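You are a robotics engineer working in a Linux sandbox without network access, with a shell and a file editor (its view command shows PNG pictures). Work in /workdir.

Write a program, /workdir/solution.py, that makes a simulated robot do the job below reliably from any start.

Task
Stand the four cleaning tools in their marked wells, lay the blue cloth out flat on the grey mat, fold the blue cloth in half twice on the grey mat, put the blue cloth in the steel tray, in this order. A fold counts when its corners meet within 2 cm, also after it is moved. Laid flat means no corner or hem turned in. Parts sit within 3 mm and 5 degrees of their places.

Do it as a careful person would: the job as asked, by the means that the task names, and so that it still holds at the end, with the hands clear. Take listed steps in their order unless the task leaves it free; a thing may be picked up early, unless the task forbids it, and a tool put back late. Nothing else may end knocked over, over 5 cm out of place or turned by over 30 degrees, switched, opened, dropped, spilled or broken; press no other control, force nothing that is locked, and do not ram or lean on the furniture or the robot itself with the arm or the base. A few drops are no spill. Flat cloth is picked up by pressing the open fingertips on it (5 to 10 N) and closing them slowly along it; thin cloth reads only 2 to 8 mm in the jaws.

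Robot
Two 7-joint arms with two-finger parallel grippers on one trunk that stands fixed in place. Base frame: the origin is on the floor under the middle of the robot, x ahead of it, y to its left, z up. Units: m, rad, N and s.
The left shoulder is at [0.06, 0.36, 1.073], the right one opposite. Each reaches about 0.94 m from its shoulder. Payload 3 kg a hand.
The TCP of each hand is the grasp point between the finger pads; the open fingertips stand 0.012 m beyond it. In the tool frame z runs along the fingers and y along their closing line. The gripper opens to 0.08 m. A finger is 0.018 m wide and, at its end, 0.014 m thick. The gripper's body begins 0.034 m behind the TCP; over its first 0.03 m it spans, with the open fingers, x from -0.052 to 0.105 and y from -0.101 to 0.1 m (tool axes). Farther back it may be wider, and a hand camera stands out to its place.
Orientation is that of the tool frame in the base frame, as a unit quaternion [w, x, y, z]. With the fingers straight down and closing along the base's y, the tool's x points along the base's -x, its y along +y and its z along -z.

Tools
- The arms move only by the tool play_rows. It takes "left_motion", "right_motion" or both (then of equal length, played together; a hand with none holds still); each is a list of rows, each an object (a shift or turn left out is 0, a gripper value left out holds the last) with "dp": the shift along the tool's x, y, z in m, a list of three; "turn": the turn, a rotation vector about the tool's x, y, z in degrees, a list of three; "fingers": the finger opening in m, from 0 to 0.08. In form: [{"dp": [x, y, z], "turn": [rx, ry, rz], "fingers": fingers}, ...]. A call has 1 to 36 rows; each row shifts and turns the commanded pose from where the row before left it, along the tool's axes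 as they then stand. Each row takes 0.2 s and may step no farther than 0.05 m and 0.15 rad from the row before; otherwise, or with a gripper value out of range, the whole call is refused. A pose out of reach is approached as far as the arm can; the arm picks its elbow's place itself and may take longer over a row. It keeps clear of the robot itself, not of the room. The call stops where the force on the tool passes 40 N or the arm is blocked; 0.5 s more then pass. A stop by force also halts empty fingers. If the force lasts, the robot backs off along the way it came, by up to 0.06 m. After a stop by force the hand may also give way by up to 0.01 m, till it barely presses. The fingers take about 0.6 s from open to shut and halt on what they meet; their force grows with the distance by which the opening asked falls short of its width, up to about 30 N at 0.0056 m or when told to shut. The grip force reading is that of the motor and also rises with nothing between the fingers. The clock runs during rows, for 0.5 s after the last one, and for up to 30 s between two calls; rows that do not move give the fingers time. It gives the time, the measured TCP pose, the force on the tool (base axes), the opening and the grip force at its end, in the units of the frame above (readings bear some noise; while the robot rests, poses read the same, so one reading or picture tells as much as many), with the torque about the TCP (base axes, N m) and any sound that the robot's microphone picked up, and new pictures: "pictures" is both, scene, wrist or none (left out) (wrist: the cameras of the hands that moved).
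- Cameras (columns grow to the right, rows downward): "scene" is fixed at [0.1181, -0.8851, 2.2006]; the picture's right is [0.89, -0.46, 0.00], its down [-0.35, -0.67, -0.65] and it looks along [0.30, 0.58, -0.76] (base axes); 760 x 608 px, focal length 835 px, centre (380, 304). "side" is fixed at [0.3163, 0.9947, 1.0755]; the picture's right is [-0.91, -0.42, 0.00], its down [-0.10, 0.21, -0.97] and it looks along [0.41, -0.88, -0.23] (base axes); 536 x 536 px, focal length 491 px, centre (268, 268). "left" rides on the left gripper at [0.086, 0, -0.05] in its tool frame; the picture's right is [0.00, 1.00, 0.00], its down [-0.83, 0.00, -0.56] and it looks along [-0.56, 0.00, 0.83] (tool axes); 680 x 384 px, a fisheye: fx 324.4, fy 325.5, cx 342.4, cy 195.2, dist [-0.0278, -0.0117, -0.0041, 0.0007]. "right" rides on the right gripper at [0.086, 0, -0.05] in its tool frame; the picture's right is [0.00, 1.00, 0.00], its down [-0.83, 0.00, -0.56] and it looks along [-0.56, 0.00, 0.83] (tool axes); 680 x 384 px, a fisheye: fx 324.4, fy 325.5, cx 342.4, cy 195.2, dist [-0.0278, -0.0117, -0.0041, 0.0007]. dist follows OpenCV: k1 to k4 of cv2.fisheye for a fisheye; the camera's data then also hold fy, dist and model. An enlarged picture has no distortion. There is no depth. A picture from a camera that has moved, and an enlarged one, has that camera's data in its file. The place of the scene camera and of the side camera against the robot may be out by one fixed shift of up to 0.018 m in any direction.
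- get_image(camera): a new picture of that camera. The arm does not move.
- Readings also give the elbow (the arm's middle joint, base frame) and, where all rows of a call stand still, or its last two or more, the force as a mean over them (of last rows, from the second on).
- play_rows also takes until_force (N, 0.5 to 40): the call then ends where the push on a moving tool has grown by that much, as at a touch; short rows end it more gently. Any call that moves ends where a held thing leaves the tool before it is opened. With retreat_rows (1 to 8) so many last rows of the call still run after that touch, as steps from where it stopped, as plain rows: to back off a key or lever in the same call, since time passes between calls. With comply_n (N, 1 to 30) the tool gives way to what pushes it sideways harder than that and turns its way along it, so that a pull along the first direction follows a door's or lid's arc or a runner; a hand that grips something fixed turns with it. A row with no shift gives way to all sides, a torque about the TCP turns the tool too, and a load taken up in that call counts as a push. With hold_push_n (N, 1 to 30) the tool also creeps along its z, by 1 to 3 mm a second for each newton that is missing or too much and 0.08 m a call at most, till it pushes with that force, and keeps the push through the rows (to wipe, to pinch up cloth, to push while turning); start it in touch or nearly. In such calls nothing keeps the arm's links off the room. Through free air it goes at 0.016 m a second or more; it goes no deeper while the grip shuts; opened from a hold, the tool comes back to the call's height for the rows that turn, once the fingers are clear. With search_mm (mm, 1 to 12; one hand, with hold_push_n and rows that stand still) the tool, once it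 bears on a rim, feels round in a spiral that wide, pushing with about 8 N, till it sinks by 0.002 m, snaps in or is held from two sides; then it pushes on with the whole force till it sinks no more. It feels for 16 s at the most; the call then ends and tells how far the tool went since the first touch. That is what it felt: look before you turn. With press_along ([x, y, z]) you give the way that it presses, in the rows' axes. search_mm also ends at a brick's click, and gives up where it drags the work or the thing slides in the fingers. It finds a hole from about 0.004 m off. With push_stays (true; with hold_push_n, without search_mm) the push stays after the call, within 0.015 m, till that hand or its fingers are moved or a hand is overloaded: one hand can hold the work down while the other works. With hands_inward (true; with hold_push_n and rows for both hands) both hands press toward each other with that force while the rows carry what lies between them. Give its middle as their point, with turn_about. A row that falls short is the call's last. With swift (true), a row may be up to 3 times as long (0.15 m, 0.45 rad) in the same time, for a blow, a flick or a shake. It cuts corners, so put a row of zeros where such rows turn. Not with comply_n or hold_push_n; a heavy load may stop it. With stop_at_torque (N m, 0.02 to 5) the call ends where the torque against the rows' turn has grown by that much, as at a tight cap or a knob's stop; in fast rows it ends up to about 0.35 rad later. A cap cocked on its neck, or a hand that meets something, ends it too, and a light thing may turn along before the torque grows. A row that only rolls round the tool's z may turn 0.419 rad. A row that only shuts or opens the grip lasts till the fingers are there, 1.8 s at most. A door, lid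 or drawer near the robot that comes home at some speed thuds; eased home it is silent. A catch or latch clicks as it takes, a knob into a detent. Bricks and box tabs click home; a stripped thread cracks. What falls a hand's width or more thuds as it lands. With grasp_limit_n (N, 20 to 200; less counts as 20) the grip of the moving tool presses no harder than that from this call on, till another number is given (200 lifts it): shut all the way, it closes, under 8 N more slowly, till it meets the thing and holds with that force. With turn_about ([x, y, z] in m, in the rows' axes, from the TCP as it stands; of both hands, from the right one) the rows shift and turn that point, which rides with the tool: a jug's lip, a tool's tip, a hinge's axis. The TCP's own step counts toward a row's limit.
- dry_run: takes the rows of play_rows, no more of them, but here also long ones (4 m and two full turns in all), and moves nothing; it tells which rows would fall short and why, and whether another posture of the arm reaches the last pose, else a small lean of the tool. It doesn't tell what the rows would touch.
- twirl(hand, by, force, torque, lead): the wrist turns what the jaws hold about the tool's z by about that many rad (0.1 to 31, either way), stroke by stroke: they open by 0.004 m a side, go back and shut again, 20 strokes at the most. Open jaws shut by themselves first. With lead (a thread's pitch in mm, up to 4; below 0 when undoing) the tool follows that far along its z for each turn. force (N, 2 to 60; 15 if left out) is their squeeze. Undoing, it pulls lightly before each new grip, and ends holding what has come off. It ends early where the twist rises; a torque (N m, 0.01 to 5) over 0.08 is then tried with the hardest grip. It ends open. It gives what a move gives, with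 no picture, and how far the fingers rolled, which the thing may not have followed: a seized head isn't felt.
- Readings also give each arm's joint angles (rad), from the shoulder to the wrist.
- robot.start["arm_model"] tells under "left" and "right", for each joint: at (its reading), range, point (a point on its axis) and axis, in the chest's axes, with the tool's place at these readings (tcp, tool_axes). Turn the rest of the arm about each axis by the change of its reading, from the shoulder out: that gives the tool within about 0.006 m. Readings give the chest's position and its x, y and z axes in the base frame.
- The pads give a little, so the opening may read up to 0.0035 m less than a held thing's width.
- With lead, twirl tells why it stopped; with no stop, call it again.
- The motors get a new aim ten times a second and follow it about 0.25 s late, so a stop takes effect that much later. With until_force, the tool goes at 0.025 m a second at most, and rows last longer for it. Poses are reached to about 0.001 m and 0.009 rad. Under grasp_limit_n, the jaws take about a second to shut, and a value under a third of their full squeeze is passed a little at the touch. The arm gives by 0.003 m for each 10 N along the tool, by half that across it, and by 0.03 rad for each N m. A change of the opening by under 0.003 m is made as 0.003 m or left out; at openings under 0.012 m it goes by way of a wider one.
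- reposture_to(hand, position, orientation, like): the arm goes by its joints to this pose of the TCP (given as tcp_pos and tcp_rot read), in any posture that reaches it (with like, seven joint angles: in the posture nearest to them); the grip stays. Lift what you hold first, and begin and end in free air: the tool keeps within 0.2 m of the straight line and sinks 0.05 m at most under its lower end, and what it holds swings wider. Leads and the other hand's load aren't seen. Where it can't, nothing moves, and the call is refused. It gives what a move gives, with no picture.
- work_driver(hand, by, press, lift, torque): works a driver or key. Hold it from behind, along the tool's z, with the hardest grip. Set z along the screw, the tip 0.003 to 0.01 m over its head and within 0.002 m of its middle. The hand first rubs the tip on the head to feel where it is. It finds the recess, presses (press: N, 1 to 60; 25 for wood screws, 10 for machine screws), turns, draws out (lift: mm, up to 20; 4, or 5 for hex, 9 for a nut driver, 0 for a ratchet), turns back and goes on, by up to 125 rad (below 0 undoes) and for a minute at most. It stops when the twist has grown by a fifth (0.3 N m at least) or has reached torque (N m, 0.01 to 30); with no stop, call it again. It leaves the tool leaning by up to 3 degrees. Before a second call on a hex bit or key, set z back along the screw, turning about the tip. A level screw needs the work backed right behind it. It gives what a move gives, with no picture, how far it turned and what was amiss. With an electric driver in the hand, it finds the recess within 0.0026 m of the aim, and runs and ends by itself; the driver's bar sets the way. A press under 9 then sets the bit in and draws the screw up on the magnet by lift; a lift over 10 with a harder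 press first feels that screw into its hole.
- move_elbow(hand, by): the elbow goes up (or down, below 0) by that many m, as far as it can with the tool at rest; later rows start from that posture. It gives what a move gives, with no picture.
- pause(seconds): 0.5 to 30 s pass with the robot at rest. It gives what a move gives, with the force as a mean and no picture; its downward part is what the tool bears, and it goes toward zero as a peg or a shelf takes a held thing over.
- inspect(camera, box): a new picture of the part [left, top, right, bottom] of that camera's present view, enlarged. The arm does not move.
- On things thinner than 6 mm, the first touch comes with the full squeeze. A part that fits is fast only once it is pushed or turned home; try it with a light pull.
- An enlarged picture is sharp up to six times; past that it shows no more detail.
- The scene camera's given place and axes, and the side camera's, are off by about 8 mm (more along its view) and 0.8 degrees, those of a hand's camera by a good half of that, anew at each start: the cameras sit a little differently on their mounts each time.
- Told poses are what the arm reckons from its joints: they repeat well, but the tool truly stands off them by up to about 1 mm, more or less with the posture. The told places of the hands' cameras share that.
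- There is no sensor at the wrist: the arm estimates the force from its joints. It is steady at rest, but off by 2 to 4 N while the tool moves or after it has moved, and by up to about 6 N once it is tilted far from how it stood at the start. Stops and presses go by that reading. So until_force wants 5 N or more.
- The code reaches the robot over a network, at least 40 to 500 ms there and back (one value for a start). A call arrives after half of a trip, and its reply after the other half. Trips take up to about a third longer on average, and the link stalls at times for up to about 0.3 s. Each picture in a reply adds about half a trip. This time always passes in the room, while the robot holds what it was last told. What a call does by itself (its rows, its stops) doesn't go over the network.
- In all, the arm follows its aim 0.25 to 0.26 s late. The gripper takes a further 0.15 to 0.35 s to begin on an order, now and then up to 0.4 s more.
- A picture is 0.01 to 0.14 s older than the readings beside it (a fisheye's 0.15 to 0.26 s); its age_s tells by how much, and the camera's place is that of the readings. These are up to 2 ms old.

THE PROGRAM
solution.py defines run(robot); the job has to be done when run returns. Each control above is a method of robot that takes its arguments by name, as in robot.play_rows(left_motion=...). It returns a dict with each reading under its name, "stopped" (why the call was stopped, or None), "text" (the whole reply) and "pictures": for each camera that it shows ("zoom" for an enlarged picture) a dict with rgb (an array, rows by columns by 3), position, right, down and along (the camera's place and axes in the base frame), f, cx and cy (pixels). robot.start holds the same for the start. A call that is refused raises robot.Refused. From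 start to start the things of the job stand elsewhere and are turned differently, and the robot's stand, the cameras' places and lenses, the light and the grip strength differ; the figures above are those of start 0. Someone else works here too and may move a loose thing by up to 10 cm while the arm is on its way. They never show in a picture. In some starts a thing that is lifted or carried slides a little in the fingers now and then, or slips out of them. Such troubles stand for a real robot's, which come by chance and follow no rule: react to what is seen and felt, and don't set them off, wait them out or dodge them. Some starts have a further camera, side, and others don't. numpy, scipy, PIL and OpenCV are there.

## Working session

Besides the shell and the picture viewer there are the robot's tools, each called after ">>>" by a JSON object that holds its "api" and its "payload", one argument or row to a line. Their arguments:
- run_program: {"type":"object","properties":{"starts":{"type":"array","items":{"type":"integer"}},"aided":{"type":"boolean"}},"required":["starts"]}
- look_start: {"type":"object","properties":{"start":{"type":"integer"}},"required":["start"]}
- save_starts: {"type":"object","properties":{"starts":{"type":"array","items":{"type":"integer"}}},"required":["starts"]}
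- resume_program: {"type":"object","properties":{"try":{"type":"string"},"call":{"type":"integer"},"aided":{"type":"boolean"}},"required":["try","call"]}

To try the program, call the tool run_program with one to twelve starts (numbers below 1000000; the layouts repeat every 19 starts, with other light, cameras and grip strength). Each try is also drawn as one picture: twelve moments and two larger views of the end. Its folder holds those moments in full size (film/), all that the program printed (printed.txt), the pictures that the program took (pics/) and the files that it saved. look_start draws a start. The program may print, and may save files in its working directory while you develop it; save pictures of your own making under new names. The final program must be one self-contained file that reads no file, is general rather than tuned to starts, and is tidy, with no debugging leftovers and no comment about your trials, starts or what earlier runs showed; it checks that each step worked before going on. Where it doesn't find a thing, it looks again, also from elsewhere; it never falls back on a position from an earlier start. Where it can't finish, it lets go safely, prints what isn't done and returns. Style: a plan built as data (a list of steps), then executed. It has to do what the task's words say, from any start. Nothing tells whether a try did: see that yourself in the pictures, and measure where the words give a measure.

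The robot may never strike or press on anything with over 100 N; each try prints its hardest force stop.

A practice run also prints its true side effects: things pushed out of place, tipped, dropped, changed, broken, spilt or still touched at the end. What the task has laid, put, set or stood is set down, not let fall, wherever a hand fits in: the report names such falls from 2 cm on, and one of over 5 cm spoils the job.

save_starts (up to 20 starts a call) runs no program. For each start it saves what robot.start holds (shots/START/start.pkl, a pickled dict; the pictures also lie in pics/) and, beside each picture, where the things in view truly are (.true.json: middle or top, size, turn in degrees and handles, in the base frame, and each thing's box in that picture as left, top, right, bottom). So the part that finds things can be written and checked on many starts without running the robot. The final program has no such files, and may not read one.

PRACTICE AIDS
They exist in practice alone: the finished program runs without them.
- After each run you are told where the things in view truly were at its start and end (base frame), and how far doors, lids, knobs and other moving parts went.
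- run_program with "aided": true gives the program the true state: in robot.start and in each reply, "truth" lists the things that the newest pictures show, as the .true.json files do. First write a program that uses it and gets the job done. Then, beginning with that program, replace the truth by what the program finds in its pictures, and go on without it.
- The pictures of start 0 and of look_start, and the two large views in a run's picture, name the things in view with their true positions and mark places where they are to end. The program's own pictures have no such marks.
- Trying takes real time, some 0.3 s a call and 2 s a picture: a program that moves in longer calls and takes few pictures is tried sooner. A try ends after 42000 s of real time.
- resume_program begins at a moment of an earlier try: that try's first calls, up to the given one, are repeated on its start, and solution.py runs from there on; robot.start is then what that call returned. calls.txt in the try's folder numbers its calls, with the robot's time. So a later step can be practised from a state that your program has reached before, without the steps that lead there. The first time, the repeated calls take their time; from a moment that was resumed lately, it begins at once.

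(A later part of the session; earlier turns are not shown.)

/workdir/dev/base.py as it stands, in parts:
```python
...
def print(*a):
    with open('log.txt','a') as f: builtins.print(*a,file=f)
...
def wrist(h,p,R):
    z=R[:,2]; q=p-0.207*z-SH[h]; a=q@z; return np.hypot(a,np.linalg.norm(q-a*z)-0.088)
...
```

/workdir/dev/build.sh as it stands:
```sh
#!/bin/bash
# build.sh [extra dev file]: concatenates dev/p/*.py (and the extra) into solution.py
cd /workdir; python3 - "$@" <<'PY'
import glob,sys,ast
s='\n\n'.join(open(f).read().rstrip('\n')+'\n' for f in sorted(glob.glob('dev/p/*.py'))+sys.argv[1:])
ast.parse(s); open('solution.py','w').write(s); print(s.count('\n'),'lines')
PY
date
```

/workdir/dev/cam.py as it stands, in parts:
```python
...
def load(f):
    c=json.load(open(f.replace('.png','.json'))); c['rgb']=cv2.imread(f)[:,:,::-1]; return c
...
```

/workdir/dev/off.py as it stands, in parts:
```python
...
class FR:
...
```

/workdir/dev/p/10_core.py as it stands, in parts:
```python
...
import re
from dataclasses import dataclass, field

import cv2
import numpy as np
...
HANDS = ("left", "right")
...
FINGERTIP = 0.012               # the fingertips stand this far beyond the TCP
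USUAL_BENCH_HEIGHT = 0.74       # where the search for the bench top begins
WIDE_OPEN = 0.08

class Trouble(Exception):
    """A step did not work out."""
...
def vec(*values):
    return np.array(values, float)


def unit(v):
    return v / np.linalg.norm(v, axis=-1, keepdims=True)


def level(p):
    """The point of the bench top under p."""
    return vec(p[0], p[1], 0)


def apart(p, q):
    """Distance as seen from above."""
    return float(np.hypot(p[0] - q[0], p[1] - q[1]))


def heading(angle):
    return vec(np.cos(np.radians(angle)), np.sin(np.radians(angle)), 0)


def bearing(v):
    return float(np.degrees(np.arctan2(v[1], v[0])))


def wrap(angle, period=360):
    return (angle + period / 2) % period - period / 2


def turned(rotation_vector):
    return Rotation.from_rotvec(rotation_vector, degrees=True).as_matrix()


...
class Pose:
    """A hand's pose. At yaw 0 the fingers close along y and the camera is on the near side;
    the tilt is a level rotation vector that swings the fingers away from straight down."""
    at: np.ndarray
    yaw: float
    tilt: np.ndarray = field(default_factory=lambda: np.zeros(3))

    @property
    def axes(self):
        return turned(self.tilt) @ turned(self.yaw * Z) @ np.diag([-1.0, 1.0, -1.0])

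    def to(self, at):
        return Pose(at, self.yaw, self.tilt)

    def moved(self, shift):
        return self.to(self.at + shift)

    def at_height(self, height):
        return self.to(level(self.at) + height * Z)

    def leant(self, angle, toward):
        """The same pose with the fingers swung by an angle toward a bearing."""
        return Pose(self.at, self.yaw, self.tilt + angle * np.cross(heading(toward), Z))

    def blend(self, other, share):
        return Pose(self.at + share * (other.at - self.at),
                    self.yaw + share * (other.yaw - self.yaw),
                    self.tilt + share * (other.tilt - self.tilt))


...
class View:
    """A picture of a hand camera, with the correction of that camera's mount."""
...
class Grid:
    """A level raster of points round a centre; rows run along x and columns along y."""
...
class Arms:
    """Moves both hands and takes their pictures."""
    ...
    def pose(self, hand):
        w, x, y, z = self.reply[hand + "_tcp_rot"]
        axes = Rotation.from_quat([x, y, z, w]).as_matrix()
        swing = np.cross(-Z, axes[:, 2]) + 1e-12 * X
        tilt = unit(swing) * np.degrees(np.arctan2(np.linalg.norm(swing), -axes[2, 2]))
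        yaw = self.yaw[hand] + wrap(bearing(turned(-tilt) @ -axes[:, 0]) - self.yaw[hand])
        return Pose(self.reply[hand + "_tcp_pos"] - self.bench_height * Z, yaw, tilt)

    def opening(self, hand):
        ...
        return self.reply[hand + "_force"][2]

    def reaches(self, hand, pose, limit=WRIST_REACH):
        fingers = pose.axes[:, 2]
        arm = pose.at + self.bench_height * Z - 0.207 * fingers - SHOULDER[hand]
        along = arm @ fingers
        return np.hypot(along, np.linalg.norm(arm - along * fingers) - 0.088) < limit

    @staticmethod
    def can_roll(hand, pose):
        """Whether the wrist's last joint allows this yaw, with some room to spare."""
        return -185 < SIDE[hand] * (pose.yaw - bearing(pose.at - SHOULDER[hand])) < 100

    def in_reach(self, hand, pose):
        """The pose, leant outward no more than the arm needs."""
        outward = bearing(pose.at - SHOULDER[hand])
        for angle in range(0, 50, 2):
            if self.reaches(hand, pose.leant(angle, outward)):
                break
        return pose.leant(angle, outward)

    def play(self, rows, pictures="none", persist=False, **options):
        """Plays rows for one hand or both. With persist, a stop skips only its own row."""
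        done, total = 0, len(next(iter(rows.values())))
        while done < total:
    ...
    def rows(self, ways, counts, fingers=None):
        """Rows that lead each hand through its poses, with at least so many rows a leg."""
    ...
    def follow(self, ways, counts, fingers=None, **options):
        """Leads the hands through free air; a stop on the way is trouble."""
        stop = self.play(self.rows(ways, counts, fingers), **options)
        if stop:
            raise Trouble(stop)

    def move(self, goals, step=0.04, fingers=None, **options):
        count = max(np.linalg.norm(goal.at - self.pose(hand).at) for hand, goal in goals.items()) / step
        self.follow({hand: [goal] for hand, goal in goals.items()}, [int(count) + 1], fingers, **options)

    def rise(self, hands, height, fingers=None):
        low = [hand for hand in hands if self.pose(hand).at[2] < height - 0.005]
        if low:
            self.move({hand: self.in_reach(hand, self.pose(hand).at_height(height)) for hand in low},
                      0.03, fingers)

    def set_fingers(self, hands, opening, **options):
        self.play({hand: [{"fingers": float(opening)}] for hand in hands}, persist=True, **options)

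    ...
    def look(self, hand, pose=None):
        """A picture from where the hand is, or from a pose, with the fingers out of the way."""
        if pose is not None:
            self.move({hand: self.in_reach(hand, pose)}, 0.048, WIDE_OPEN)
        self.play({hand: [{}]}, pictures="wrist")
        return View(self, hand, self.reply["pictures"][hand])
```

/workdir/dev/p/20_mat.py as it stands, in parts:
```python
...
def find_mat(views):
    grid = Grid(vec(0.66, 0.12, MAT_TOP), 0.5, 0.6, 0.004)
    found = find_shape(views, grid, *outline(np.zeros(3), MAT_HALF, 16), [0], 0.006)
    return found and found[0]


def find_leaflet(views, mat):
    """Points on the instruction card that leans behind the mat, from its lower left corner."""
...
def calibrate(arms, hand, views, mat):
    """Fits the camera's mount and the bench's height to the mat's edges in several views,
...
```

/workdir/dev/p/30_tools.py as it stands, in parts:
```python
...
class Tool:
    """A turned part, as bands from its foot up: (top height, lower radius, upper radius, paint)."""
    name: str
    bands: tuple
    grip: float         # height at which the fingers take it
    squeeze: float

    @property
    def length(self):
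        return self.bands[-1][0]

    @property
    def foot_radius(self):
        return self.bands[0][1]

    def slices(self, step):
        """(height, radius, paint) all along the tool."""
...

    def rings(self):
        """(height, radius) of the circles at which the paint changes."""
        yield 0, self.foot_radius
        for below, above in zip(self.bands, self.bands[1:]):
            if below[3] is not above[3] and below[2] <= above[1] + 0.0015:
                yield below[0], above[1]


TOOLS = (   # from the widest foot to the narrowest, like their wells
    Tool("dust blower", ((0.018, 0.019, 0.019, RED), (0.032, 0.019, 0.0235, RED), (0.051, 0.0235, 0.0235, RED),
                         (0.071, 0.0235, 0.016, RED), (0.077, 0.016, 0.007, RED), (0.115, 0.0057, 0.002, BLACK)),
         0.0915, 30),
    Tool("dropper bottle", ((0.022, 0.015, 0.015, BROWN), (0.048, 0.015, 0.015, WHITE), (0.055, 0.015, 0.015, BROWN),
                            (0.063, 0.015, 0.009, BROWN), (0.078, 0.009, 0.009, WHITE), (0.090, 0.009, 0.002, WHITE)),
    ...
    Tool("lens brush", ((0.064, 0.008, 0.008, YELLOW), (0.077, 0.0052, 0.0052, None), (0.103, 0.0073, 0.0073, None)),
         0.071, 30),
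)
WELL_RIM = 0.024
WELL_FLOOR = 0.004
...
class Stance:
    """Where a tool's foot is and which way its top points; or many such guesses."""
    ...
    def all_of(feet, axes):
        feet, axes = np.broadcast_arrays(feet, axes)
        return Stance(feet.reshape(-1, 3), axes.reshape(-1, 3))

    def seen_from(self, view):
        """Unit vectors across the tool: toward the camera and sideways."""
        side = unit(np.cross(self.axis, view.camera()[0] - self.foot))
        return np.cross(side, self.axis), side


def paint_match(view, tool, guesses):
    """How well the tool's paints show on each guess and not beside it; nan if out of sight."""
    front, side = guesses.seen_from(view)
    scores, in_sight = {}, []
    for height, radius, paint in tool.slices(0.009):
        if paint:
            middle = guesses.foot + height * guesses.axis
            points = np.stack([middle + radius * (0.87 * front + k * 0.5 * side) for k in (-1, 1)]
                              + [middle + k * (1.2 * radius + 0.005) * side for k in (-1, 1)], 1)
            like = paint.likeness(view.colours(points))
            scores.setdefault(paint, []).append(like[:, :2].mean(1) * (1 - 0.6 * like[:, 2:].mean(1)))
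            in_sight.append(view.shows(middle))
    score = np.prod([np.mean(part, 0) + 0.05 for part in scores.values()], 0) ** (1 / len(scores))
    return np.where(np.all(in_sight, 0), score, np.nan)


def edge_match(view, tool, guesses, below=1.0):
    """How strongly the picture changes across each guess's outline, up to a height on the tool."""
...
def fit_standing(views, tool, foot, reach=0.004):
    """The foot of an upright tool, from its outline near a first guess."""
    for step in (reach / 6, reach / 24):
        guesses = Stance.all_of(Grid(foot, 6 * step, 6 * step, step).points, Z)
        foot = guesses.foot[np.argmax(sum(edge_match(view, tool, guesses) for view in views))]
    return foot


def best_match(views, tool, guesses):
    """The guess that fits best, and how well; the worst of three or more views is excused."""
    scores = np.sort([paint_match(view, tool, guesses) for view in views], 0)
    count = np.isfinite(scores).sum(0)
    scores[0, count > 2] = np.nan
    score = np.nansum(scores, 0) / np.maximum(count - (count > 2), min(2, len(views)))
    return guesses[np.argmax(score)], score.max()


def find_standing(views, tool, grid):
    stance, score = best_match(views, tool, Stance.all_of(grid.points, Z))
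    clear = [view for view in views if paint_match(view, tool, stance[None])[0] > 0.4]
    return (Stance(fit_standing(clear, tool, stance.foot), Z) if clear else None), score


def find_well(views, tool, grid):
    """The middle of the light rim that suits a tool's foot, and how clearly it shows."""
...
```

View /workdir/dev/o.jpg

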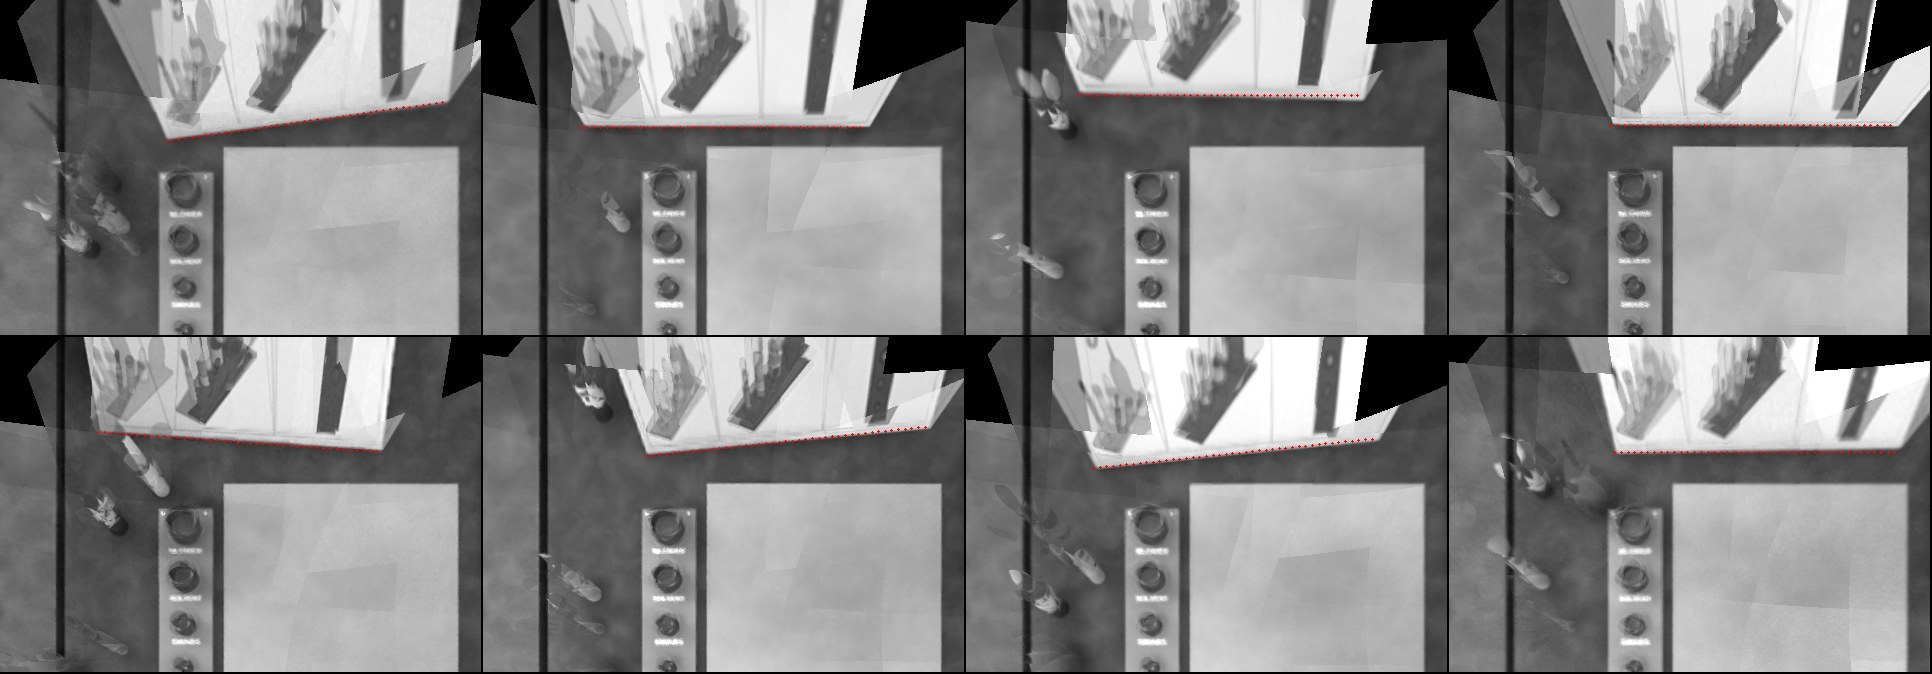

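```bash
cd /workdir && python3 - <<'E'
p='/workdir/dev/p/10_core.py'; s=open(p).read()
s=s.replace('''    @property
    def axes(self):
        return turned(self.tilt)''','''    @staticmethod
    def of(at, axes, near_yaw):
        swing = np.cross(-Z, axes[:, 2]) + 1e-12 * X
        tilt = unit(swing) * np.degrees(np.arctan2(np.linalg.norm(swing), -axes[2, 2]))
        return Pose(at, near_yaw + wrap(bearing(turned(-tilt) @ -axes[:, 0]) - near_yaw), tilt)

    @cached_property
    def axes(self):
        return turned(self.tilt)''')
s=s.replace('''        swing = np.cross(-Z, axes[:, 2]) + 1e-12 * X
        tilt = unit(swing) * np.degrees(np.arctan2(np.linalg.norm(swing), -axes[2, 2]))
        yaw = self.yaw[hand] + wrap(bearing(turned(-tilt) @ -axes[:, 0]) - self.yaw[hand])
        return Pose(self.reply[hand + "_tcp_pos"] - self.bench_height * Z, yaw, tilt)
''','''        return Pose.of(self.reply[hand + "_tcp_pos"] - self.bench_height * Z, axes, self.yaw[hand])
''')
s=s.replace("from dataclasses import dataclass, field\n","from dataclasses import dataclass, field\nfrom functools import cached_property\n")
open(p,'w').write(s)
p='/workdir/dev/p/30_tools.py'; s=open(p).read()
s=s.replace("         0.071, 30),","         0.0725, 30),")
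s=s.replace("    squeeze: float\n","").replace(", 30),","),")
s=s.replace('''    def rings(self):''','''    def radius_at(self, height):
        return min(self.slices(0.002), key=lambda part: abs(part[0] - height))[1]

    def surface(self, stance):
        """Points all over the tool, for keeping clear of it."""
        first = unit(np.cross(stance.axis, vec(0.3, 0.9, 0.1)))
        around = [turned(angle * stance.axis) @ first for angle in range(0, 360, 60)]
        circles = [part[:2] for part in self.slices(0.008)] + [(self.length, self.bands[-1][2])]
        return np.array([stance.foot + height * stance.axis + radius * out
                         for height, radius in circles for out in around])

    def rings(self):''')
s=s.replace('''    def seen_from(self, view):''','''    def in_hand(self, pose):
        return Stance((self.foot - pose.at) @ pose.axes, self.axis @ pose.axes)

    def in_room(self, pose):
        return Stance(pose.at + self.foot @ pose.axes.T, self.axis @ pose.axes.T)

    def seen_from(self, view):''')
s=s.replace('''def paint_match(view, tool, guesses):''','''def paint_match(view, tool, guesses, below=1.0):''').replace("        if paint:\n","        if paint and height < below:\n")
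s=s.replace('''def best_match(''','''def fit_held(view, tool, pose, held):
    """The stance in the hand of a tool that may have slid or swung between the fingers."""
    pivot = held.foot + tool.grip * held.axis
    best = np.zeros(3)
    for steps, count in ((vec(0.001, 0.6, 0.0007), (9, 16, 2)), (vec(0.0003, 0.15, 0.0002), (4, 5, 4))):
        changes = best + steps * np.array(list(itertools.product(*(range(-n, n + 1) for n in count))))
        slide, swing, aside = changes.T[..., None]
        axes = turned(swing * Y) @ held.axis
        guesses = Stance(pivot + aside * Y - (tool.grip + slide) * axes, axes)
        score = edge_match(view, tool, guesses.in_room(pose), tool.grip - 0.008)
        index = np.argmax(score * (1 - 0.02 * np.hypot(slide / 0.002, swing / 3)[:, 0]))
        best = changes[index]
    return guesses[index]


def best_match(''')
open(p,'w').write(s)
E
cat > dev/p/40_survey.py <<'E'
# ---------------------------------------------------------------------------- the survey

OVERVIEWS = (Pose(vec(0.5, 0.18, 0.41), 0), Pose(vec(0.4, 0.1, 0.45), 0), Pose(vec(0.6, 0.25, 0.41), 0))
MAT_VIEWS = {   # from the middle of the mat
    "left": (Pose(vec(0, 0.14, 0.28), -175).leant(25, 0), Pose(vec(-0.03, 0.2, 0.26), -90).leant(20, 90),
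             Pose(vec(-0.06, 0.2, 0.2), -10).leant(20, 170), Pose(vec(-0.1, 0.1, 0.26), 0),
             Pose(vec(-0.04, 0.16, 0.26), 80)),
    "right": (Pose(vec(0, -0.1, 0.28), 190).leant(25, 20), Pose(vec(-0.08, -0.16, 0.24), 90).leant(20, -90),
              Pose(vec(-0.1, -0.06, 0.24), -40), Pose(vec(-0.14, -0.14, 0.26), 0)),
}


@dataclass
class Scene:
    """What is known of the bench."""
    mat: np.ndarray = None
    leaflet: np.ndarray = None
    wells: dict = field(default_factory=dict)
    stances: dict = field(default_factory=dict)


def look_round(arms, hand, mat, poses):
    return [arms.look(hand, pose.moved(mat)) for pose in poses]


def survey(arms, scene):
    """Finds the mat, sets the left camera right by it, and finds the wells and the leaflet."""
    arms.rise(HANDS, 0.36)
    arms.move({"right": Pose(vec(0.4, -0.36, 0.38), 0)})
    for pose in OVERVIEWS:
        mat = find_mat([arms.look("left", pose)])
        if mat is not None:
            break
    else:
        raise Trouble("the mat is not to be seen")
    views = look_round(arms, "left", mat, MAT_VIEWS["left"])
    scene.mat = calibrate(arms, "left", views, mat)
    scene.leaflet = find_leaflet(views, scene.mat)
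    beside_mat = Grid(scene.mat + vec(0, 0.27, WELL_RIM), 0.22, 0.1, 0.0005)
    for tool in TOOLS:
        scene.wells[tool], clearness = find_well(views, tool, beside_mat)
        if clearness < 0.15:
            raise Trouble(f"the well of the {tool.name} is not to be seen")
E
cat > dev/p/50_rack.py <<'E'
# ---------------------------------------------------------------------------- standing the tools

TOOL_VIEWS = (   # from the middle of the mat; the later sets are for looking again
    (Pose(vec(0.1, 0.26, 0.3), 90), Pose(vec(-0.12, 0.26, 0.3), 90), Pose(vec(-0.16, 0.35, 0.3), 0)),
    (Pose(vec(0.02, 0.35, 0.32), 0), Pose(vec(0, 0.44, 0.32), -90), Pose(vec(-0.18, 0.44, 0.32), -90)),
    (Pose(vec(-0.2, 0.2, 0.4), 0), Pose(vec(-0.1, 0.1, 0.4), 45), Pose(vec(-0.1, 0.45, 0.4), 30)),
)
OVER_TOOLS = 0.15       # a height at which the fingers pass over all the tools
BODY = vec(-0.052, 0, -0.3), vec(0.105, 0.101, -0.034)


def clearance(pose, opening, points):
    """The least distance between the hand and some points; below 0 if one is inside."""
    local = (points - pose.at) @ pose.axes
    local[:, 1] = abs(local[:, 1])
    flare = 0.5 * np.clip(FINGERTIP - local[:, 2:], 0, 0.046) * Y
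    finger = vec(-0.01, opening / 2, -0.034), vec(0.01, opening / 2 + 0.014, FINGERTIP) + flare
    gaps = [np.maximum(low - local, local - high) for low, high in (BODY, finger)]
    return min((np.linalg.norm(gap.clip(0), axis=1) + gap.max(1).clip(None, 0)).min() for gap in gaps)


def distance_to_line(points, start, end):
    along = np.clip((points - start) @ (end - start) / np.sum((end - start) ** 2), 0, 1)
    return np.linalg.norm(points - start - np.outer(along, end - start), axis=1).min()


class Racking:
    """Stands the tools in their wells, with the left hand."""

    def __init__(self, arms, scene):
        self.arms, self.scene = arms, scene

    @property
    def pose(self):
        return self.arms.pose("left")

    def seat(self, tool):
        return Stance(self.scene.wells[tool] + WELL_FLOOR * Z, Z)

    def seated(self, tool):
        stance = self.scene.stances.get(tool)
        return stance is not None and apart(stance.foot, self.scene.wells[tool]) < 0.004

    def obstacles(self, but):
        return np.concatenate([self.scene.leaflet] + [tool.surface(stance) for tool, stance
                                                      in self.scene.stances.items() if tool is not but])

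    def travel(self, goal, fingers=None):
        """Goes over the tools to a pose, and turns only where the leaflet is well away."""
        line = self.scene.mat[0] + 0.1
        start = self.pose.at_height(max(self.pose.at[2], OVER_TOOLS))
        end = goal.at_height(max(goal.at[2], OVER_TOOLS))
        way = [start] + [pose.moved(min(0, line - pose.at[0]) * X) for pose in (start, end)] + [end, goal]
        self.arms.follow({"left": way[:1]}, [1])
        self.arms.follow({"left": way[1:]}, [1] * 4, fingers)

    def find_tools(self):
        """Finds all four tools afresh, from more and more places if need be."""
        mat, views = self.scene.mat, []
        missing = list(TOOLS)
        for poses in TOOL_VIEWS:
            self.travel(self.arms.in_reach("left", poses[0].moved(mat)), WIDE_OPEN)
            views += look_round(self.arms, "left", mat, poses)
            for tool in missing[:]:
                stance, score = find_standing(views, tool, Grid(mat + vec(0.05, 0.32, 0), 0.32, 0.2, 0.004))
                if score > 0.5:
                    self.scene.stances[tool] = stance
                    missing.remove(tool)
            if not missing:
                return
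        raise Trouble(f"the {missing[0].name} is not to be seen")

    def rate(self, tool, pose, opening, stance, obstacles):
        """How good a pose is for taking or setting down a tool: by the room round the hand,
        the camera's sight of the tool and the turn of the wrist."""
        above = pose.moved(0.06 * Z)
        if not (self.arms.can_roll("left", pose) and all(self.arms.reaches("left", p) for p in (pose, above))):
            return -np.inf
        room = min(clearance(pose.moved(lift * Z), opening, obstacles) for lift in (0, 0.025))
        sight = distance_to_line(obstacles, stance.foot + 0.02 * stance.axis, above.at + above.axes @ CAMERA)
        return 100 * min(room, 0.008) + 25 * min(room, 0.02) + 10 * min(sight, 0.02) - abs(pose.yaw) / 1500

    def setting_pose(self, tool, held, yaw):
        """The pose in which the hand holds a tool upright on the floor of its well."""
        upright = Pose(np.zeros(3), yaw)
        righting = Rotation.align_vectors([Z], [held.in_room(upright).axis])[0].as_matrix()
        axes = righting @ upright.axes
        return Pose.of(self.seat(tool).foot - axes @ held.foot, axes, yaw)

    def plan(self, tool):
        """(rating, pose for taking the tool, opening, yaw for setting it down)."""
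        stance, obstacles, plans = self.scene.stances[tool], self.obstacles(tool), []
        opening = 2 * tool.radius_at(tool.grip - FINGERTIP) + 0.016
        for pitch in (0, 6, -6, 12, -12, 18, -18, 24, -24):
            grips = [Pose(stance.foot + tool.grip * Z, yaw).leant(pitch, yaw) for yaw in range(-195, 120, 15)]
            held = stance.in_hand(grips[0])
            taking, grip = max(((self.rate(tool, grip, opening, stance, obstacles), grip) for grip in grips),
                               key=itemgetter(0))
            setting, yaw = max((self.rate(tool, self.setting_pose(tool, held, other.yaw), opening, self.seat(tool),
                                          obstacles) - abs(other.yaw - grip.yaw) / 1500, other.yaw) for other in grips)
            plans.append((min(taking, setting) + 0.1 * max(taking, setting) - abs(pitch) / 80, grip, opening, yaw))
        return max(plans, key=itemgetter(0))

    def sight(self, tool, reach):
        """Measures a standing tool again from where the hand is."""
        view, stance = self.arms.look("left"), self.scene.stances[tool]
        guess, score = best_match([view], tool, Stance.all_of(Grid(stance.foot, reach, reach, 0.001).points, Z))
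        if score < 0.5:
            raise Trouble(f"the {tool.name} is no longer where it was")
        self.scene.stances[tool] = Stance(fit_standing([view], tool, guess.foot), Z)
        return self.scene.stances[tool]

    def feel_way(self, goal, force=6):
        """Goes slowly to a pose; tells whether the hand met something on the way."""
        count = int(np.linalg.norm(goal.at - self.pose.at) / 0.005) + 1
        return self.arms.play(self.arms.rows({"left": [goal]}, [count]), until_force=force) is not None

    def take(self, tool, grip, opening):
        """Grips a tool, and gives its stance in the hand."""
        held = self.scene.stances[tool].in_hand(grip)
        self.travel(grip.at_height(OVER_TOOLS), WIDE_OPEN)
        grip = grip.to(self.sight(tool, 0.008).foot - grip.axes @ held.foot)
        self.arms.move({"left": grip.at_height(0.135)}, fingers=opening)
        self.arms.set_fingers(["left"], opening)
        if self.feel_way(grip):
            raise Trouble(f"the hand met something on its way down to the {tool.name}")
        self.arms.set_fingers(["left"], 0)
        if abs(self.arms.opening("left") - (opening - 0.016)) > 0.007:
            raise Trouble(f"the fingers missed the {tool.name}")
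        return held

    def look_at_held(self, tool, held):
        """Checks that the tool is still in the hand; gives its stance there, and the view."""
        view = self.arms.look("left")
        held = fit_held(view, tool, self.pose, held)
        if self.arms.opening("left") < 0.002:
            raise Trouble(f"the {tool.name} slipped out of the fingers")
        return held, view

    def carry(self, tool, held, yaw):
        """Lifts the tool and brings it over its well, as low as the other things allow."""
        start, end, obstacles = self.pose, self.setting_pose(tool, held, yaw), self.obstacles(tool)
        for height in (0.045, 0.135):
            way = [pose.moved((height - held.in_room(pose).foot[2]) * Z) for pose in (start, end)]
            between = [way[0].blend(way[1], share) for share in np.linspace(0, 1, 25)]
            feet = [held.in_room(pose).foot for pose in between]
            if all(clearance(pose, 0.02, obstacles) > 0.01
                   and distance_to_line(obstacles, foot, pose.at) > tool.foot_radius + 0.008
                   for pose, foot in zip(between, feet)):
                break
        self.arms.move({"left": way[0]}, 0.015)
        held, _ = self.look_at_held(tool, held)
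        self.arms.move({"left": way[1]}, 0.02)
        return held

    def set_down(self, tool, held, yaw, opening):
        """Lowers the tool into its well, aiming anew after each touch of the rim, and lets go."""
        for miss in (np.zeros(3), *(0.002 * heading(yaw + turn) for turn in (0, 180, 90, 270))):
            held, view = self.look_at_held(tool, held)
            goal = self.setting_pose(tool, held, yaw).moved(miss)
            self.arms.move({"left": goal.moved(0.03 * Z)}, 0.015)
            self.feel_way(goal.moved(-0.003 * Z))
            if self.pose.at[2] < goal.at[2] + 0.008:
                break
            self.arms.move({"left": goal.moved(0.04 * Z)}, 0.015)
        else:
            raise Trouble(f"the {tool.name} does not go into its well")
        self.arms.set_fingers(["left"], opening)
        self.scene.stances[tool] = self.seat(tool)
        self.arms.move({"left": self.pose.at_height(OVER_TOOLS)}, 0.02)
        self.arms.set_fingers(["left"], WIDE_OPEN)
        self.sight(tool, 0.002)

    def stand_all(self):
        self.find_tools()
        while waiting := [tool for tool in TOOLS if not self.seated(tool)]:
            tool, (_, grip, opening, yaw) = max(((tool, self.plan(tool)) for tool in waiting),
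                                                key=lambda pair: min(pair[1][0], 1.2) - pair[0].length)
            held = self.carry(tool, self.take(tool, grip, opening), yaw)
            self.set_down(tool, held, yaw, opening)
E
sed -i 's/^from functools import cached_property/from functools import cached_property\nfrom operator import itemgetter/; s/^WIDE_OPEN = 0.08/WIDE_OPEN = 0.08\nCAMERA = np.array([0.086, 0, -0.05])      # the hand camera'"'"'s place in the hand/' dev/p/10_core.py
cat > dev/x_log.py <<'E'
import pickle,traceback,functools
np.set_printoptions(precision=4,suppress=True,linewidth=200)
_L=open('log.txt','w'); _A=[]; _V=[]; _N=[0]
def LOG(*a): print(f"[{_N[0]} {_A[0].reply['time_s']:.0f}s]" if _A else '',*a,file=_L,flush=True)
def _f(x):
    if isinstance(x,Tool): return x.name
    if isinstance(x,Pose): return f'P({x.at} y{x.yaw:.0f} t{x.tilt[:2].round(1)})'
    if isinstance(x,Stance): return f'S({x.foot} {np.round(x.axis,3)})' if x.foot.ndim==1 else 'Ss'
    if isinstance(x,View): return f'V{x.n}'
    if isinstance(x,(tuple,list)): return '('+', '.join(_f(y) for y in x[:6])+')'
    if isinstance(x,dict): return '{'+', '.join(f'{_f(k)}:{_f(y)}' for k,y in x.items())+'}'
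    if isinstance(x,(float,np.floating)): return f'{x:.4f}'
    if isinstance(x,np.ndarray): return str(x) if x.size<9 else 'arr'
    if isinstance(x,(str,int,bool,np.bool_)) or x is None: return str(x)
    return '.'
def TRUTH(name):
    return _T.get(name)
_T={}
class _R:
    def __init__(s,r): s.r=r; s.start=r.start; s.Refused=r.Refused; s.t(r.start)
    def t(s,o):
        for t in o.get('truth') or []: _T[t['name']]=t
    def __getattr__(s,n):
        f=getattr(s.r,n)
        def g(**k):
            _N[0]+=1; o=f(**k); s.t(o)
            if o.get('stopped'): LOG('   STOP',o['stopped'][:110])
            for l in o['text'].split('\n'):
                if 'sound' in l.lower() or 'short' in l or 'reach' in l or 'heard' in l: LOG('   TEXT',l[:200])
            return o
        return g
def watch(owner,*names):
    for n in names:
        f=owner[n] if isinstance(owner,dict) else getattr(owner,n)
        def mk(f,n):
            @functools.wraps(f)
            def g(*a,**k):
                try: r=f(*a,**k)
                except Trouble as e: LOG(n,_f(a),'TROUBLE',e); raise
                x=''
                for t in a:
                    if isinstance(t,Tool) and TRUTH(t.name): x=f" | true {TRUTH(t.name)['centre']} tilt {TRUTH(t.name).get('tilt')}"
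                LOG(n,_f([y for y in a if _f(y)!='.']),'->',_f(r),x); return r
            return g
        if isinstance(owner,dict): owner[n]=mk(f,n)
        else: setattr(owner,n,mk(f,n))
_vi=View.__init__
def _vinit(s,arms,hand,picture):
    _vi(s,arms,hand,picture); s.n=_N[0]
    _V.append(dict(n=s.n,hand=hand,pic={k:v for k,v in picture.items() if k!='rgb'},axes=s.tool_axes,at=arms.pose(hand).at,yaw=arms.pose(hand).yaw,mount=dict(arms.mount),grey=dict(arms.grey),bench=arms.bench_height,opening=arms.opening(hand),truth=dict(_T)))
View.__init__=_vinit
_ai=Arms.__init__
def _ainit(s,robot): _ai(s,_R(robot)); _A.append(s)
Arms.__init__=_ainit
def guarded(f,*a):
    try: f(*a)
    except Exception as e: LOG(traceback.format_exc()); print('EXC',repr(e))
    pickle.dump(_V,open('views.pkl','wb'))
E
cat > dev/x_tools.py <<'E'
watch(globals(),'find_mat','calibrate','find_standing','find_well')
watch(Racking,'plan','sight','feel_way','take','look_at_held','carry','set_down')
_sf=Arms.set_fingers
def _sf2(s,h,o,**k): _sf(s,h,o,**k); LOG('   fingers',o,'->',[(s.opening(x),s.reply[x+'_grasp_force']) for x in h],_f(s.pose(h[0])))
Arms.set_fingers=_sf2
def main(robot):
    arms=Arms(robot); scene=Scene(); survey(arms,scene); LOG('bench',arms.bench_height,arms.mount); Racking(arms,scene).stand_all()
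    print('wells',[np.round(w[:2],3).tolist() for w in scene.wells.values()])
def run(robot): guarded(main,robot)
E
dev/build.sh dev/x_log.py dev/x_tools.py
cat > dev/t5.py <<'E'
exec(open('/workdir/dev/off.py').read())
import time,json
for s in range(19):
    T={}
    for f in glob.glob(f'shots/{s}/pics/*.true.json'):
        j=json.load(open(f)); T.update({t['name']:t for t in (j if isinstance(j,list) else j.get('things',j))})
    m=level(T['grey mat']['top']); sc=Scene(m,m+vec(.21,.3,0)+(lambda a,u:a*-Y+u*vec(.55,0,1))(*np.mgrid[0:.43:.01,0:.27:.01].reshape(2,-1,1)))
    if any(t.name not in T for t in TOOLS): print(s,'missing'); continue
    for t,x in zip(TOOLS,(.108,.034,-.034,-.096)): sc.wells[t]=m+vec(x,.23,0); sc.stances[t]=Stance(level(T[t.name]['centre']),Z)
    R=Racking(Arms(FR({})),sc); t0=time.time(); o=[]
    while waiting:=[t for t in TOOLS if not R.seated(t)]:
        tool,(r,grip,op,yaw)=max(((t,R.plan(t)) for t in waiting),key=lambda pair:min(pair[1][0],1.2)-pair[0].length)
        ob=R.obstacles(tool); held=sc.stances[tool].in_hand(grip)
        o.append(f"{tool.name[:4]} {r:.2f} y{grip.yaw}/{yaw} p{np.linalg.norm(grip.tilt):.0f} c{clearance(grip,op,ob)*1e3:.0f}/{clearance(R.setting_pose(tool,held,yaw),op,ob)*1e3:.0f}"); sc.stances[tool]=R.seat(tool)
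    print(s,' | '.join(o),round(time.time()-t0,1))
E
python3 dev/t5.py
```

```text
891 lines
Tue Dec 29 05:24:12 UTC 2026
0 drop 1.40 y-135/-135 p12 c37/26 | swab 1.49 y-15/0 p6 c17/24 | lens 1.44 y-75/0 p12 c21/20 | dust 1.65 y0/0 p0 c30/35 3.7
1 drop 1.40 y-60/45 p12 c20/21 | swab 1.42 y0/0 p6 c17/31 | lens 1.22 y45/-165 p12 c23/19 | dust 1.65 y0/0 p0 c34/35 3.9
2 drop 1.53 y0/-30 p6 c20/20 | swab 1.63 y0/15 p0 c21/25 | lens 1.24 y-135/15 p0 c20/8 | dust 1.63 y-30/0 p0 c29/35 3.8
3 drop 1.30 y-165/-165 p6 c14/21 | swab 1.65 y0/0 p0 c26/24 | lens 1.21 y-30/-135 p18 c13/20 | dust 1.65 y0/0 p0 c24/35 3.4
4 drop 1.59 y75/75 p0 c21/21 | swab 1.63 y0/15 p0 c26/28 | lens 1.30 y-135/30 p12 c17/18 | dust 1.64 y-15/0 p0 c28/35 3.3
5 drop 1.64 y-15/0 p0 c23/29 | swab 1.65 y0/0 p0 c21/25 | dust 1.65 y0/0 p0 c24/35 | lens 1.49 y0/0 p12 c21/20 3.7
6 drop 1.37 y-165/-105 p6 c17/21 | swab 1.48 y-135/-135 p6 c27/32 | lens 1.42 y-60/15 p12 c33/19 | dust 1.49 y0/0 p12 c53/20 3.3
7 drop 1.35 y-165/-165 p12 c19/23 | swab 1.55 y0/-15 p6 c27/21 | lens 1.31 y-60/45 p18 c33/20 | dust 1.61 y0/0 p0 c19/35 4.1
8 drop 1.49 y0/-45 p6 c18/19 | swab 1.46 y-15/-15 p6 c16/22 | lens 1.44 y-75/0 p12 c20/20 | dust 1.65 y0/0 p0 c33/35 4.2
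9 drop 1.63 y-30/-30 p0 c22/26 | swab 1.65 y0/0 p0 c43/25 | lens 1.27 y-60/-135 p18 c18/20 | dust 1.65 y0/0 p0 c63/35 2.9
10 swab 1.63 y0/15 p0 c21/25 | drop 1.38 y-165/-45 p12 c22/21 | lens 1.26 y-90/45 p18 c28/18 | dust 1.63 y-30/0 p0 c24/35 2.6
11 drop 1.41 y-165/-15 p6 c18/35 | swab 1.65 y0/0 p0 c25/31 | dust 1.65 y0/0 p0 c75/35 | lens 1.49 y0/0 p12 c28/20 3.0
12 swab 1.56 y30/30 p0 c20/20 | lens 1.19 y-120/45 p24 c20/19 | dust 1.62 y-45/0 p0 c26/38 | drop -0.49 y-75/-75 p24 c-3/3 3.8
13 drop 1.52 y60/45 p6 c20/23 | swab 1.63 y0/15 p0 c30/36 | lens 1.35 y-150/15 p12 c22/19 | dust 1.65 y0/0 p0 c21/35 4.0
14 drop 1.52 y0/-15 p6 c18/20 | swab 1.65 y0/0 p0 c23/25 | lens 1.48 y-15/0 p12 c30/20 | dust 1.65 y0/0 p0 c44/35 3.2
15 drop 1.32 y-165/-165 p12 c18/21 | swab 1.62 y45/45 p0 c21/28 | lens 1.43 y-15/0 p12 c27/18 | dust 1.65 y0/0 p0 c23/35 3.0
16 drop 1.55 y0/75 p0 c23/32 | swab 1.64 y-15/0 p0 c21/25 | lens 1.45 y-60/0 p12 c28/20 | dust 1.65 y0/0 p0 c32/35 3.5
17 drop 1.55 y0/15 p6 c20/23 | swab 1.63 y0/15 p0 c21/30 | lens 1.26 y-135/45 p18 c23/20 | dust 1.63 y-30/0 p0 c28/35 3.4
18 drop 1.49 y-75/75 p0 c18/21 | swab 1.65 y0/0 p0 c21/25 | lens 1.46 y-45/0 p12 c20/20 | dust 1.65 y0/0 p0 c33/35 3.0
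```

```bash
cd /workdir && sed -i 's/100 \* min(room, 0.008) + 25 \* min(room, 0.02)/100 * min(room, 0.008) + 10 * min(room, 0.02)/; s/min(pair\[1\]\[0\], 1.2) - pair\[0\].length/min(pair[1][0], 1.1) - pair[0].length/' dev/p/50_rack.py && dev/build.sh dev/x_log.py dev/x_tools.py
```

```text
891 lines
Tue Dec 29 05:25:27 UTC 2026
```

>>> {"api": "run_program", "payload": {
  "starts": [0,1,5,6,12,18],
  "aided": true
}}

```text
start 0: the program ran to its end; ended at 147 s after 85 calls; force stops 0; side effects: none; picture: runs/030_start0/film.png
truly, at the start (base frame, m): dust blower middle [0.562, 0.526, 0.797], turned 94.0 degrees; dropper bottle middle [0.863, 0.533, 0.785], turned 16.0 degrees; swab tube middle [0.635, 0.5, 0.789], turned -106.0 degrees; lens brush middle [0.76, 0.489, 0.791], turned -67.0 degrees; blue cloth middle [0.635, -0.203, 0.746], its own corners [[0.568, -0.313, 0.741], [0.723, -0.351, 0.741], [0.626, -0.121, 0.749], [0.561, -0.05, 0.741]], 51% lying open; grey mat top [0.718, 0.165, 0.742], turned -90.0 degrees; steel tray top [0.863, -0.16, 0.744], turned -90.0 degrees
truly, at the end (base frame, m): dust blower middle [0.938, 0.368, 0.778], turned 82.0 degrees; dropper bottle middle [0.863, 0.533, 0.785], turned 16.0 degrees; swab tube middle [0.684, 0.395, 0.795], turned -106.0 degrees; lens brush middle [0.621, 0.395, 0.798], turned 24.0 degrees; blue cloth middle [0.635, -0.203, 0.746], its own corners [[0.568, -0.313, 0.741], [0.723, -0.351, 0.741], [0.626, -0.121, 0.749], [0.561, -0.05, 0.741]], 51% lying open; grey mat top [0.718, 0.165, 0.742], turned -90.0 degrees; steel tray top [0.863, -0.16, 0.744], turned -90.0 degrees; leaflet middle [1.055, 0.297, 0.873], turned -89.0 degrees; thumb nut middle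 [0.858, 0.698, 0.746], turned 90.0 degrees; thumb nut middle [0.788, 0.698, 0.746], turned 90.0 degrees; glass trap chamber middle [0.933, 0.698, 0.775], turned -90.0 degrees; thumb nut middle [0.718, 0.698, 0.746], turned 90.0 degrees; magnet coil middle [0.893, 0.798, 0.749], turned -90.0 degrees; cooling plate middle [0.743, 0.797, 0.745], turned -90.0 degrees
EXC Trouble('the dust blower is no longer where it was')

start 1: the program ran to its end; ended at 147 s after 89 calls; force stops 0; side effects: none; picture: runs/030_start1/film.png
truly, at the start (base frame, m): dust blower middle [0.792, 0.562, 0.797], turned 124.0 degrees; dropper bottle middle [0.695, 0.59, 0.785], turned -121.0 degrees; swab tube middle [0.73, 0.542, 0.789], turned -91.0 degrees; lens brush middle [0.694, 0.522, 0.791], turned -84.0 degrees; blue cloth middle [0.565, -0.153, 0.746], its own corners [[0.492, -0.26, 0.741], [0.644, -0.306, 0.741], [0.561, -0.072, 0.749], [0.501, 0.004, 0.741]], 51% lying open; grey mat top [0.668, 0.215, 0.742], turned -90.0 degrees; steel tray top [0.813, -0.11, 0.744], turned -90.0 degrees; steel tray middle [0.813, -0.11, 0.752], turned -90.0 degrees
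truly, at the end (base frame, m): dust blower middle [0.792, 0.312, 0.766], turned 40.0 degrees; dropper bottle middle [0.701, 0.445, 0.791], turned -121.0 degrees; swab tube middle [0.634, 0.445, 0.795], turned -77.0 degrees; lens brush middle [0.694, 0.522, 0.791], turned -84.0 degrees; blue cloth middle [0.565, -0.153, 0.746], its own corners [[0.492, -0.26, 0.741], [0.644, -0.306, 0.741], [0.561, -0.072, 0.749], [0.501, 0.004, 0.741]], 51% lying open; grey mat top [0.668, 0.215, 0.742], turned -90.0 degrees; steel tray top [0.813, -0.11, 0.744], turned -90.0 degrees; leaflet middle [0.982, 0.278, 0.873], turned -83.0 degrees; thumb nut middle [0.808, 0.748, 0.746], turned 90.0 degrees; thumb nut middle [0.738, 0.748, 0.746], turned 90.0 degrees; glass trap chamber middle [0.883, 0.748, 0.775], turned -90.0 degrees; thumb nut middle [0.668, 0.748, 0.746], turned 90.0 degrees; magnet coil middle [0.843, 0.848, 0.749], turned -90.0 degrees; cooling plate middle [0.693, 0.847, 0.745], turned -90.0 degrees
EXC Trouble('the dust blower is no longer where it was')

start 5: the program ran to its end; ended at 138 s after 86 calls; force stops 0; side effects: ck blower is still touched; picture: runs/030_start5/film.png
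truly, at the start (base frame, m): dust blower middle [0.397, 0.436, 0.797], turned -87.0 degrees; dropper bottle middle [0.774, 0.473, 0.785], turned 68.0 degrees; swab tube middle [0.562, 0.49, 0.789], turned -58.0 degrees; lens brush middle [0.464, 0.42, 0.791], turned -97.0 degrees; blue cloth middle [0.434, -0.216, 0.746], its own corners [[0.363, -0.328, 0.741], [0.521, -0.365, 0.741], [0.426, -0.135, 0.749], [0.362, -0.062, 0.741]], 51% lying open; grey mat top [0.568, 0.115, 0.742], turned -90.0 degrees; steel tray top [0.713, -0.21, 0.744], turned -90.0 degrees; steel tray middle [0.713, -0.21, 0.752], turned -90.0 degrees
truly, at the end (base frame, m): dust blower middle [0.682, 0.347, 0.836], turned -87.0 degrees; dropper bottle middle [0.601, 0.345, 0.791], turned 69.0 degrees; swab tube middle [0.533, 0.345, 0.795], turned -57.0 degrees; lens brush middle [0.464, 0.42, 0.791], turned -97.0 degrees; blue cloth middle [0.434, -0.216, 0.746], its own corners [[0.363, -0.328, 0.741], [0.521, -0.365, 0.741], [0.426, -0.135, 0.749], [0.362, -0.062, 0.741]], 51% lying open; grey mat top [0.568, 0.115, 0.742], turned -90.0 degrees; steel tray top [0.713, -0.21, 0.744], turned -90.0 degrees; leaflet middle [0.918, 0.24, 0.873], turned -92.0 degrees; thumb nut middle [0.708, 0.648, 0.746], turned 90.0 degrees; thumb nut middle [0.638, 0.648, 0.746], turned 90.0 degrees; glass trap chamber middle [0.783, 0.648, 0.775], turned -90.0 degrees; thumb nut middle [0.568, 0.648, 0.746], turned 90.0 degrees; magnet coil middle [0.743, 0.748, 0.749], turned -90.0 degrees; cooling plate middle [0.593, 0.747, 0.745], turned -90.0 degrees
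EXC Trouble('the dust blower does not go into its well')

start 6: the program ran to its end; ended at 98 s after 47 calls; force stops 0; side effects: none; picture: runs/030_start6/film.png
truly, at the start (base frame, m): dust blower middle [0.578, 0.46, 0.797], turned 70.0 degrees; dropper bottle middle [0.649, 0.495, 0.785], turned -121.0 degrees; swab tube middle [0.854, 0.47, 0.789], turned -86.0 degrees; lens brush middle [0.752, 0.453, 0.791], turned -117.0 degrees; blue cloth middle [0.628, -0.226, 0.746], its own corners [[0.56, -0.337, 0.741], [0.715, -0.374, 0.741], [0.619, -0.145, 0.749], [0.555, -0.073, 0.741]], 52% lying open; grey mat top [0.768, 0.115, 0.742], turned -90.0 degrees; steel tray top [0.913, -0.21, 0.744], turned -90.0 degrees; steel tray middle [0.913, -0.21, 0.752], turned -90.0 degrees
truly, at the end (base frame, m): dust blower middle [0.578, 0.46, 0.797], turned 70.0 degrees; dropper bottle middle [0.801, 0.345, 0.791], turned -67.0 degrees; swab tube middle [0.855, 0.47, 0.789], turned -76.0 degrees; lens brush middle [0.752, 0.453, 0.791], turned -117.0 degrees; blue cloth middle [0.628, -0.226, 0.746], its own corners [[0.56, -0.337, 0.741], [0.715, -0.374, 0.741], [0.619, -0.145, 0.749], [0.555, -0.073, 0.741]], 52% lying open; grey mat top [0.768, 0.115, 0.742], turned -90.0 degrees; steel tray top [0.913, -0.21, 0.744], turned -90.0 degrees; thumb nut middle [0.838, 0.648, 0.746], turned 90.0 degrees; thumb nut middle [0.908, 0.648, 0.746], turned 90.0 degrees; thumb nut middle [0.768, 0.648, 0.746], turned 90.0 degrees; glass trap chamber middle [0.983, 0.648, 0.775], turned -90.0 degrees; cooling plate middle [0.793, 0.747, 0.745], turned -90.0 degrees; magnet coil middle [0.943, 0.748, 0.749], turned -90.0 degrees; leaflet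 middle [1.075, 0.167, 0.873], turned -90.0 degrees
EXC Trouble('stopped in row 4 (left hand): the held thing left the tool; the commanded pose is now the measured one')

start 12: the program ran to its end; ended at 83 s after 52 calls; force stops 0; side effects: ck swabs is still touched; picture: runs/030_start12/film.png
truly, at the start (base frame, m): dust blower middle [0.453, 0.434, 0.797], turned -16.0 degrees; dropper bottle middle [0.854, 0.445, 0.785], turned -27.0 degrees; swab tube middle [0.583, 0.458, 0.789], turned -114.0 degrees; lens brush middle [0.531, 0.45, 0.791], turned -123.0 degrees; blue cloth middle [0.454, -0.252, 0.746], its own corners [[0.364, -0.344, 0.741], [0.505, -0.417, 0.741], [0.465, -0.172, 0.749], [0.418, -0.086, 0.741]], 51% lying open; grey mat top [0.568, 0.115, 0.742], turned -90.0 degrees; steel tray top [0.713, -0.21, 0.744], turned -90.0 degrees; steel tray middle [0.713, -0.21, 0.752], turned -90.0 degrees; thumb nut middle [0.568, 0.648, 0.746], turned 90.0 degrees; thumb nut middle [0.638, 0.648, 0.746], turned 90.0 degrees
truly, at the end (base frame, m): dust blower middle [0.453, 0.434, 0.797], turned -16.0 degrees; dropper bottle middle [0.854, 0.445, 0.785], turned -27.0 degrees; swab tube middle [0.536, 0.343, 0.841], turned -116.0 degrees; lens brush middle [0.531, 0.45, 0.791], turned -123.0 degrees; blue cloth middle [0.454, -0.252, 0.746], its own corners [[0.364, -0.344, 0.741], [0.505, -0.417, 0.741], [0.465, -0.172, 0.749], [0.418, -0.086, 0.741]], 51% lying open; grey mat top [0.568, 0.115, 0.742], turned -90.0 degrees; steel tray top [0.713, -0.21, 0.744], turned -90.0 degrees; thumb nut middle [0.568, 0.648, 0.746], turned 90.0 degrees; thumb nut middle [0.638, 0.648, 0.746], turned 90.0 degrees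; thumb nut middle [0.708, 0.648, 0.746], turned 90.0 degrees; leaflet middle [0.906, 0.178, 0.873], turned -85.0 degrees; glass trap chamber middle [0.783, 0.648, 0.775], turned -90.0 degrees; cooling plate middle [0.593, 0.747, 0.745], turned -90.0 degrees
EXC Trouble('the swab tube does not go into its well')

start 18: the program ran to its end; ended at 161 s after 94 calls; force stops 0; side effects: none; picture: runs/030_start18/film.png
truly, at the start (base frame, m): dust blower middle [0.717, 0.352, 0.797], turned -40.0 degrees; dropper bottle middle [0.74, 0.433, 0.785], turned 156.0 degrees; swab tube middle [0.602, 0.435, 0.789], turned -95.0 degrees; lens brush middle [0.535, 0.392, 0.791], turned -89.0 degrees; blue cloth middle [0.418, -0.266, 0.746], its own corners [[0.351, -0.378, 0.741], [0.507, -0.414, 0.741], [0.409, -0.185, 0.749], [0.344, -0.113, 0.741]], 51% lying open; grey mat top [0.568, 0.065, 0.742], turned -90.0 degrees; steel tray top [0.713, -0.26, 0.744], turned -90.0 degrees; steel tray middle [0.713, -0.26, 0.752], turned -90.0 degrees; thumb nut middle [0.568, 0.598, 0.746], turned 90.0 degrees
truly, at the end (base frame, m): dust blower middle [0.676, 0.296, 0.803], turned -39.0 degrees; dropper bottle middle [0.601, 0.295, 0.791], turned -174.0 degrees; swab tube middle [0.534, 0.295, 0.795], turned -96.0 degrees; lens brush middle [0.472, 0.295, 0.797], turned -33.0 degrees; blue cloth middle [0.418, -0.266, 0.746], its own corners [[0.351, -0.378, 0.741], [0.507, -0.414, 0.741], [0.409, -0.185, 0.749], [0.344, -0.113, 0.741]], 51% lying open; grey mat top [0.568, 0.065, 0.742], turned -90.0 degrees; steel tray top [0.713, -0.26, 0.744], turned -90.0 degrees; leaflet middle [0.893, 0.114, 0.873], turned -89.0 degrees;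 thumb nut middle [0.708, 0.598, 0.746], turned 90.0 degrees; thumb nut middle [0.638, 0.598, 0.746], turned 90.0 degrees; glass trap chamber middle [0.783, 0.598, 0.775], turned -90.0 degrees; thumb nut middle [0.568, 0.598, 0.746], turned 90.0 degrees; magnet coil middle [0.743, 0.698, 0.749], turned -90.0 degrees; cooling plate middle [0.593, 0.697, 0.745], turned -90.0 degrees
wells [[0.676, 0.294], [0.602, 0.294], [0.534, 0.294], [0.473, 0.294]]
```

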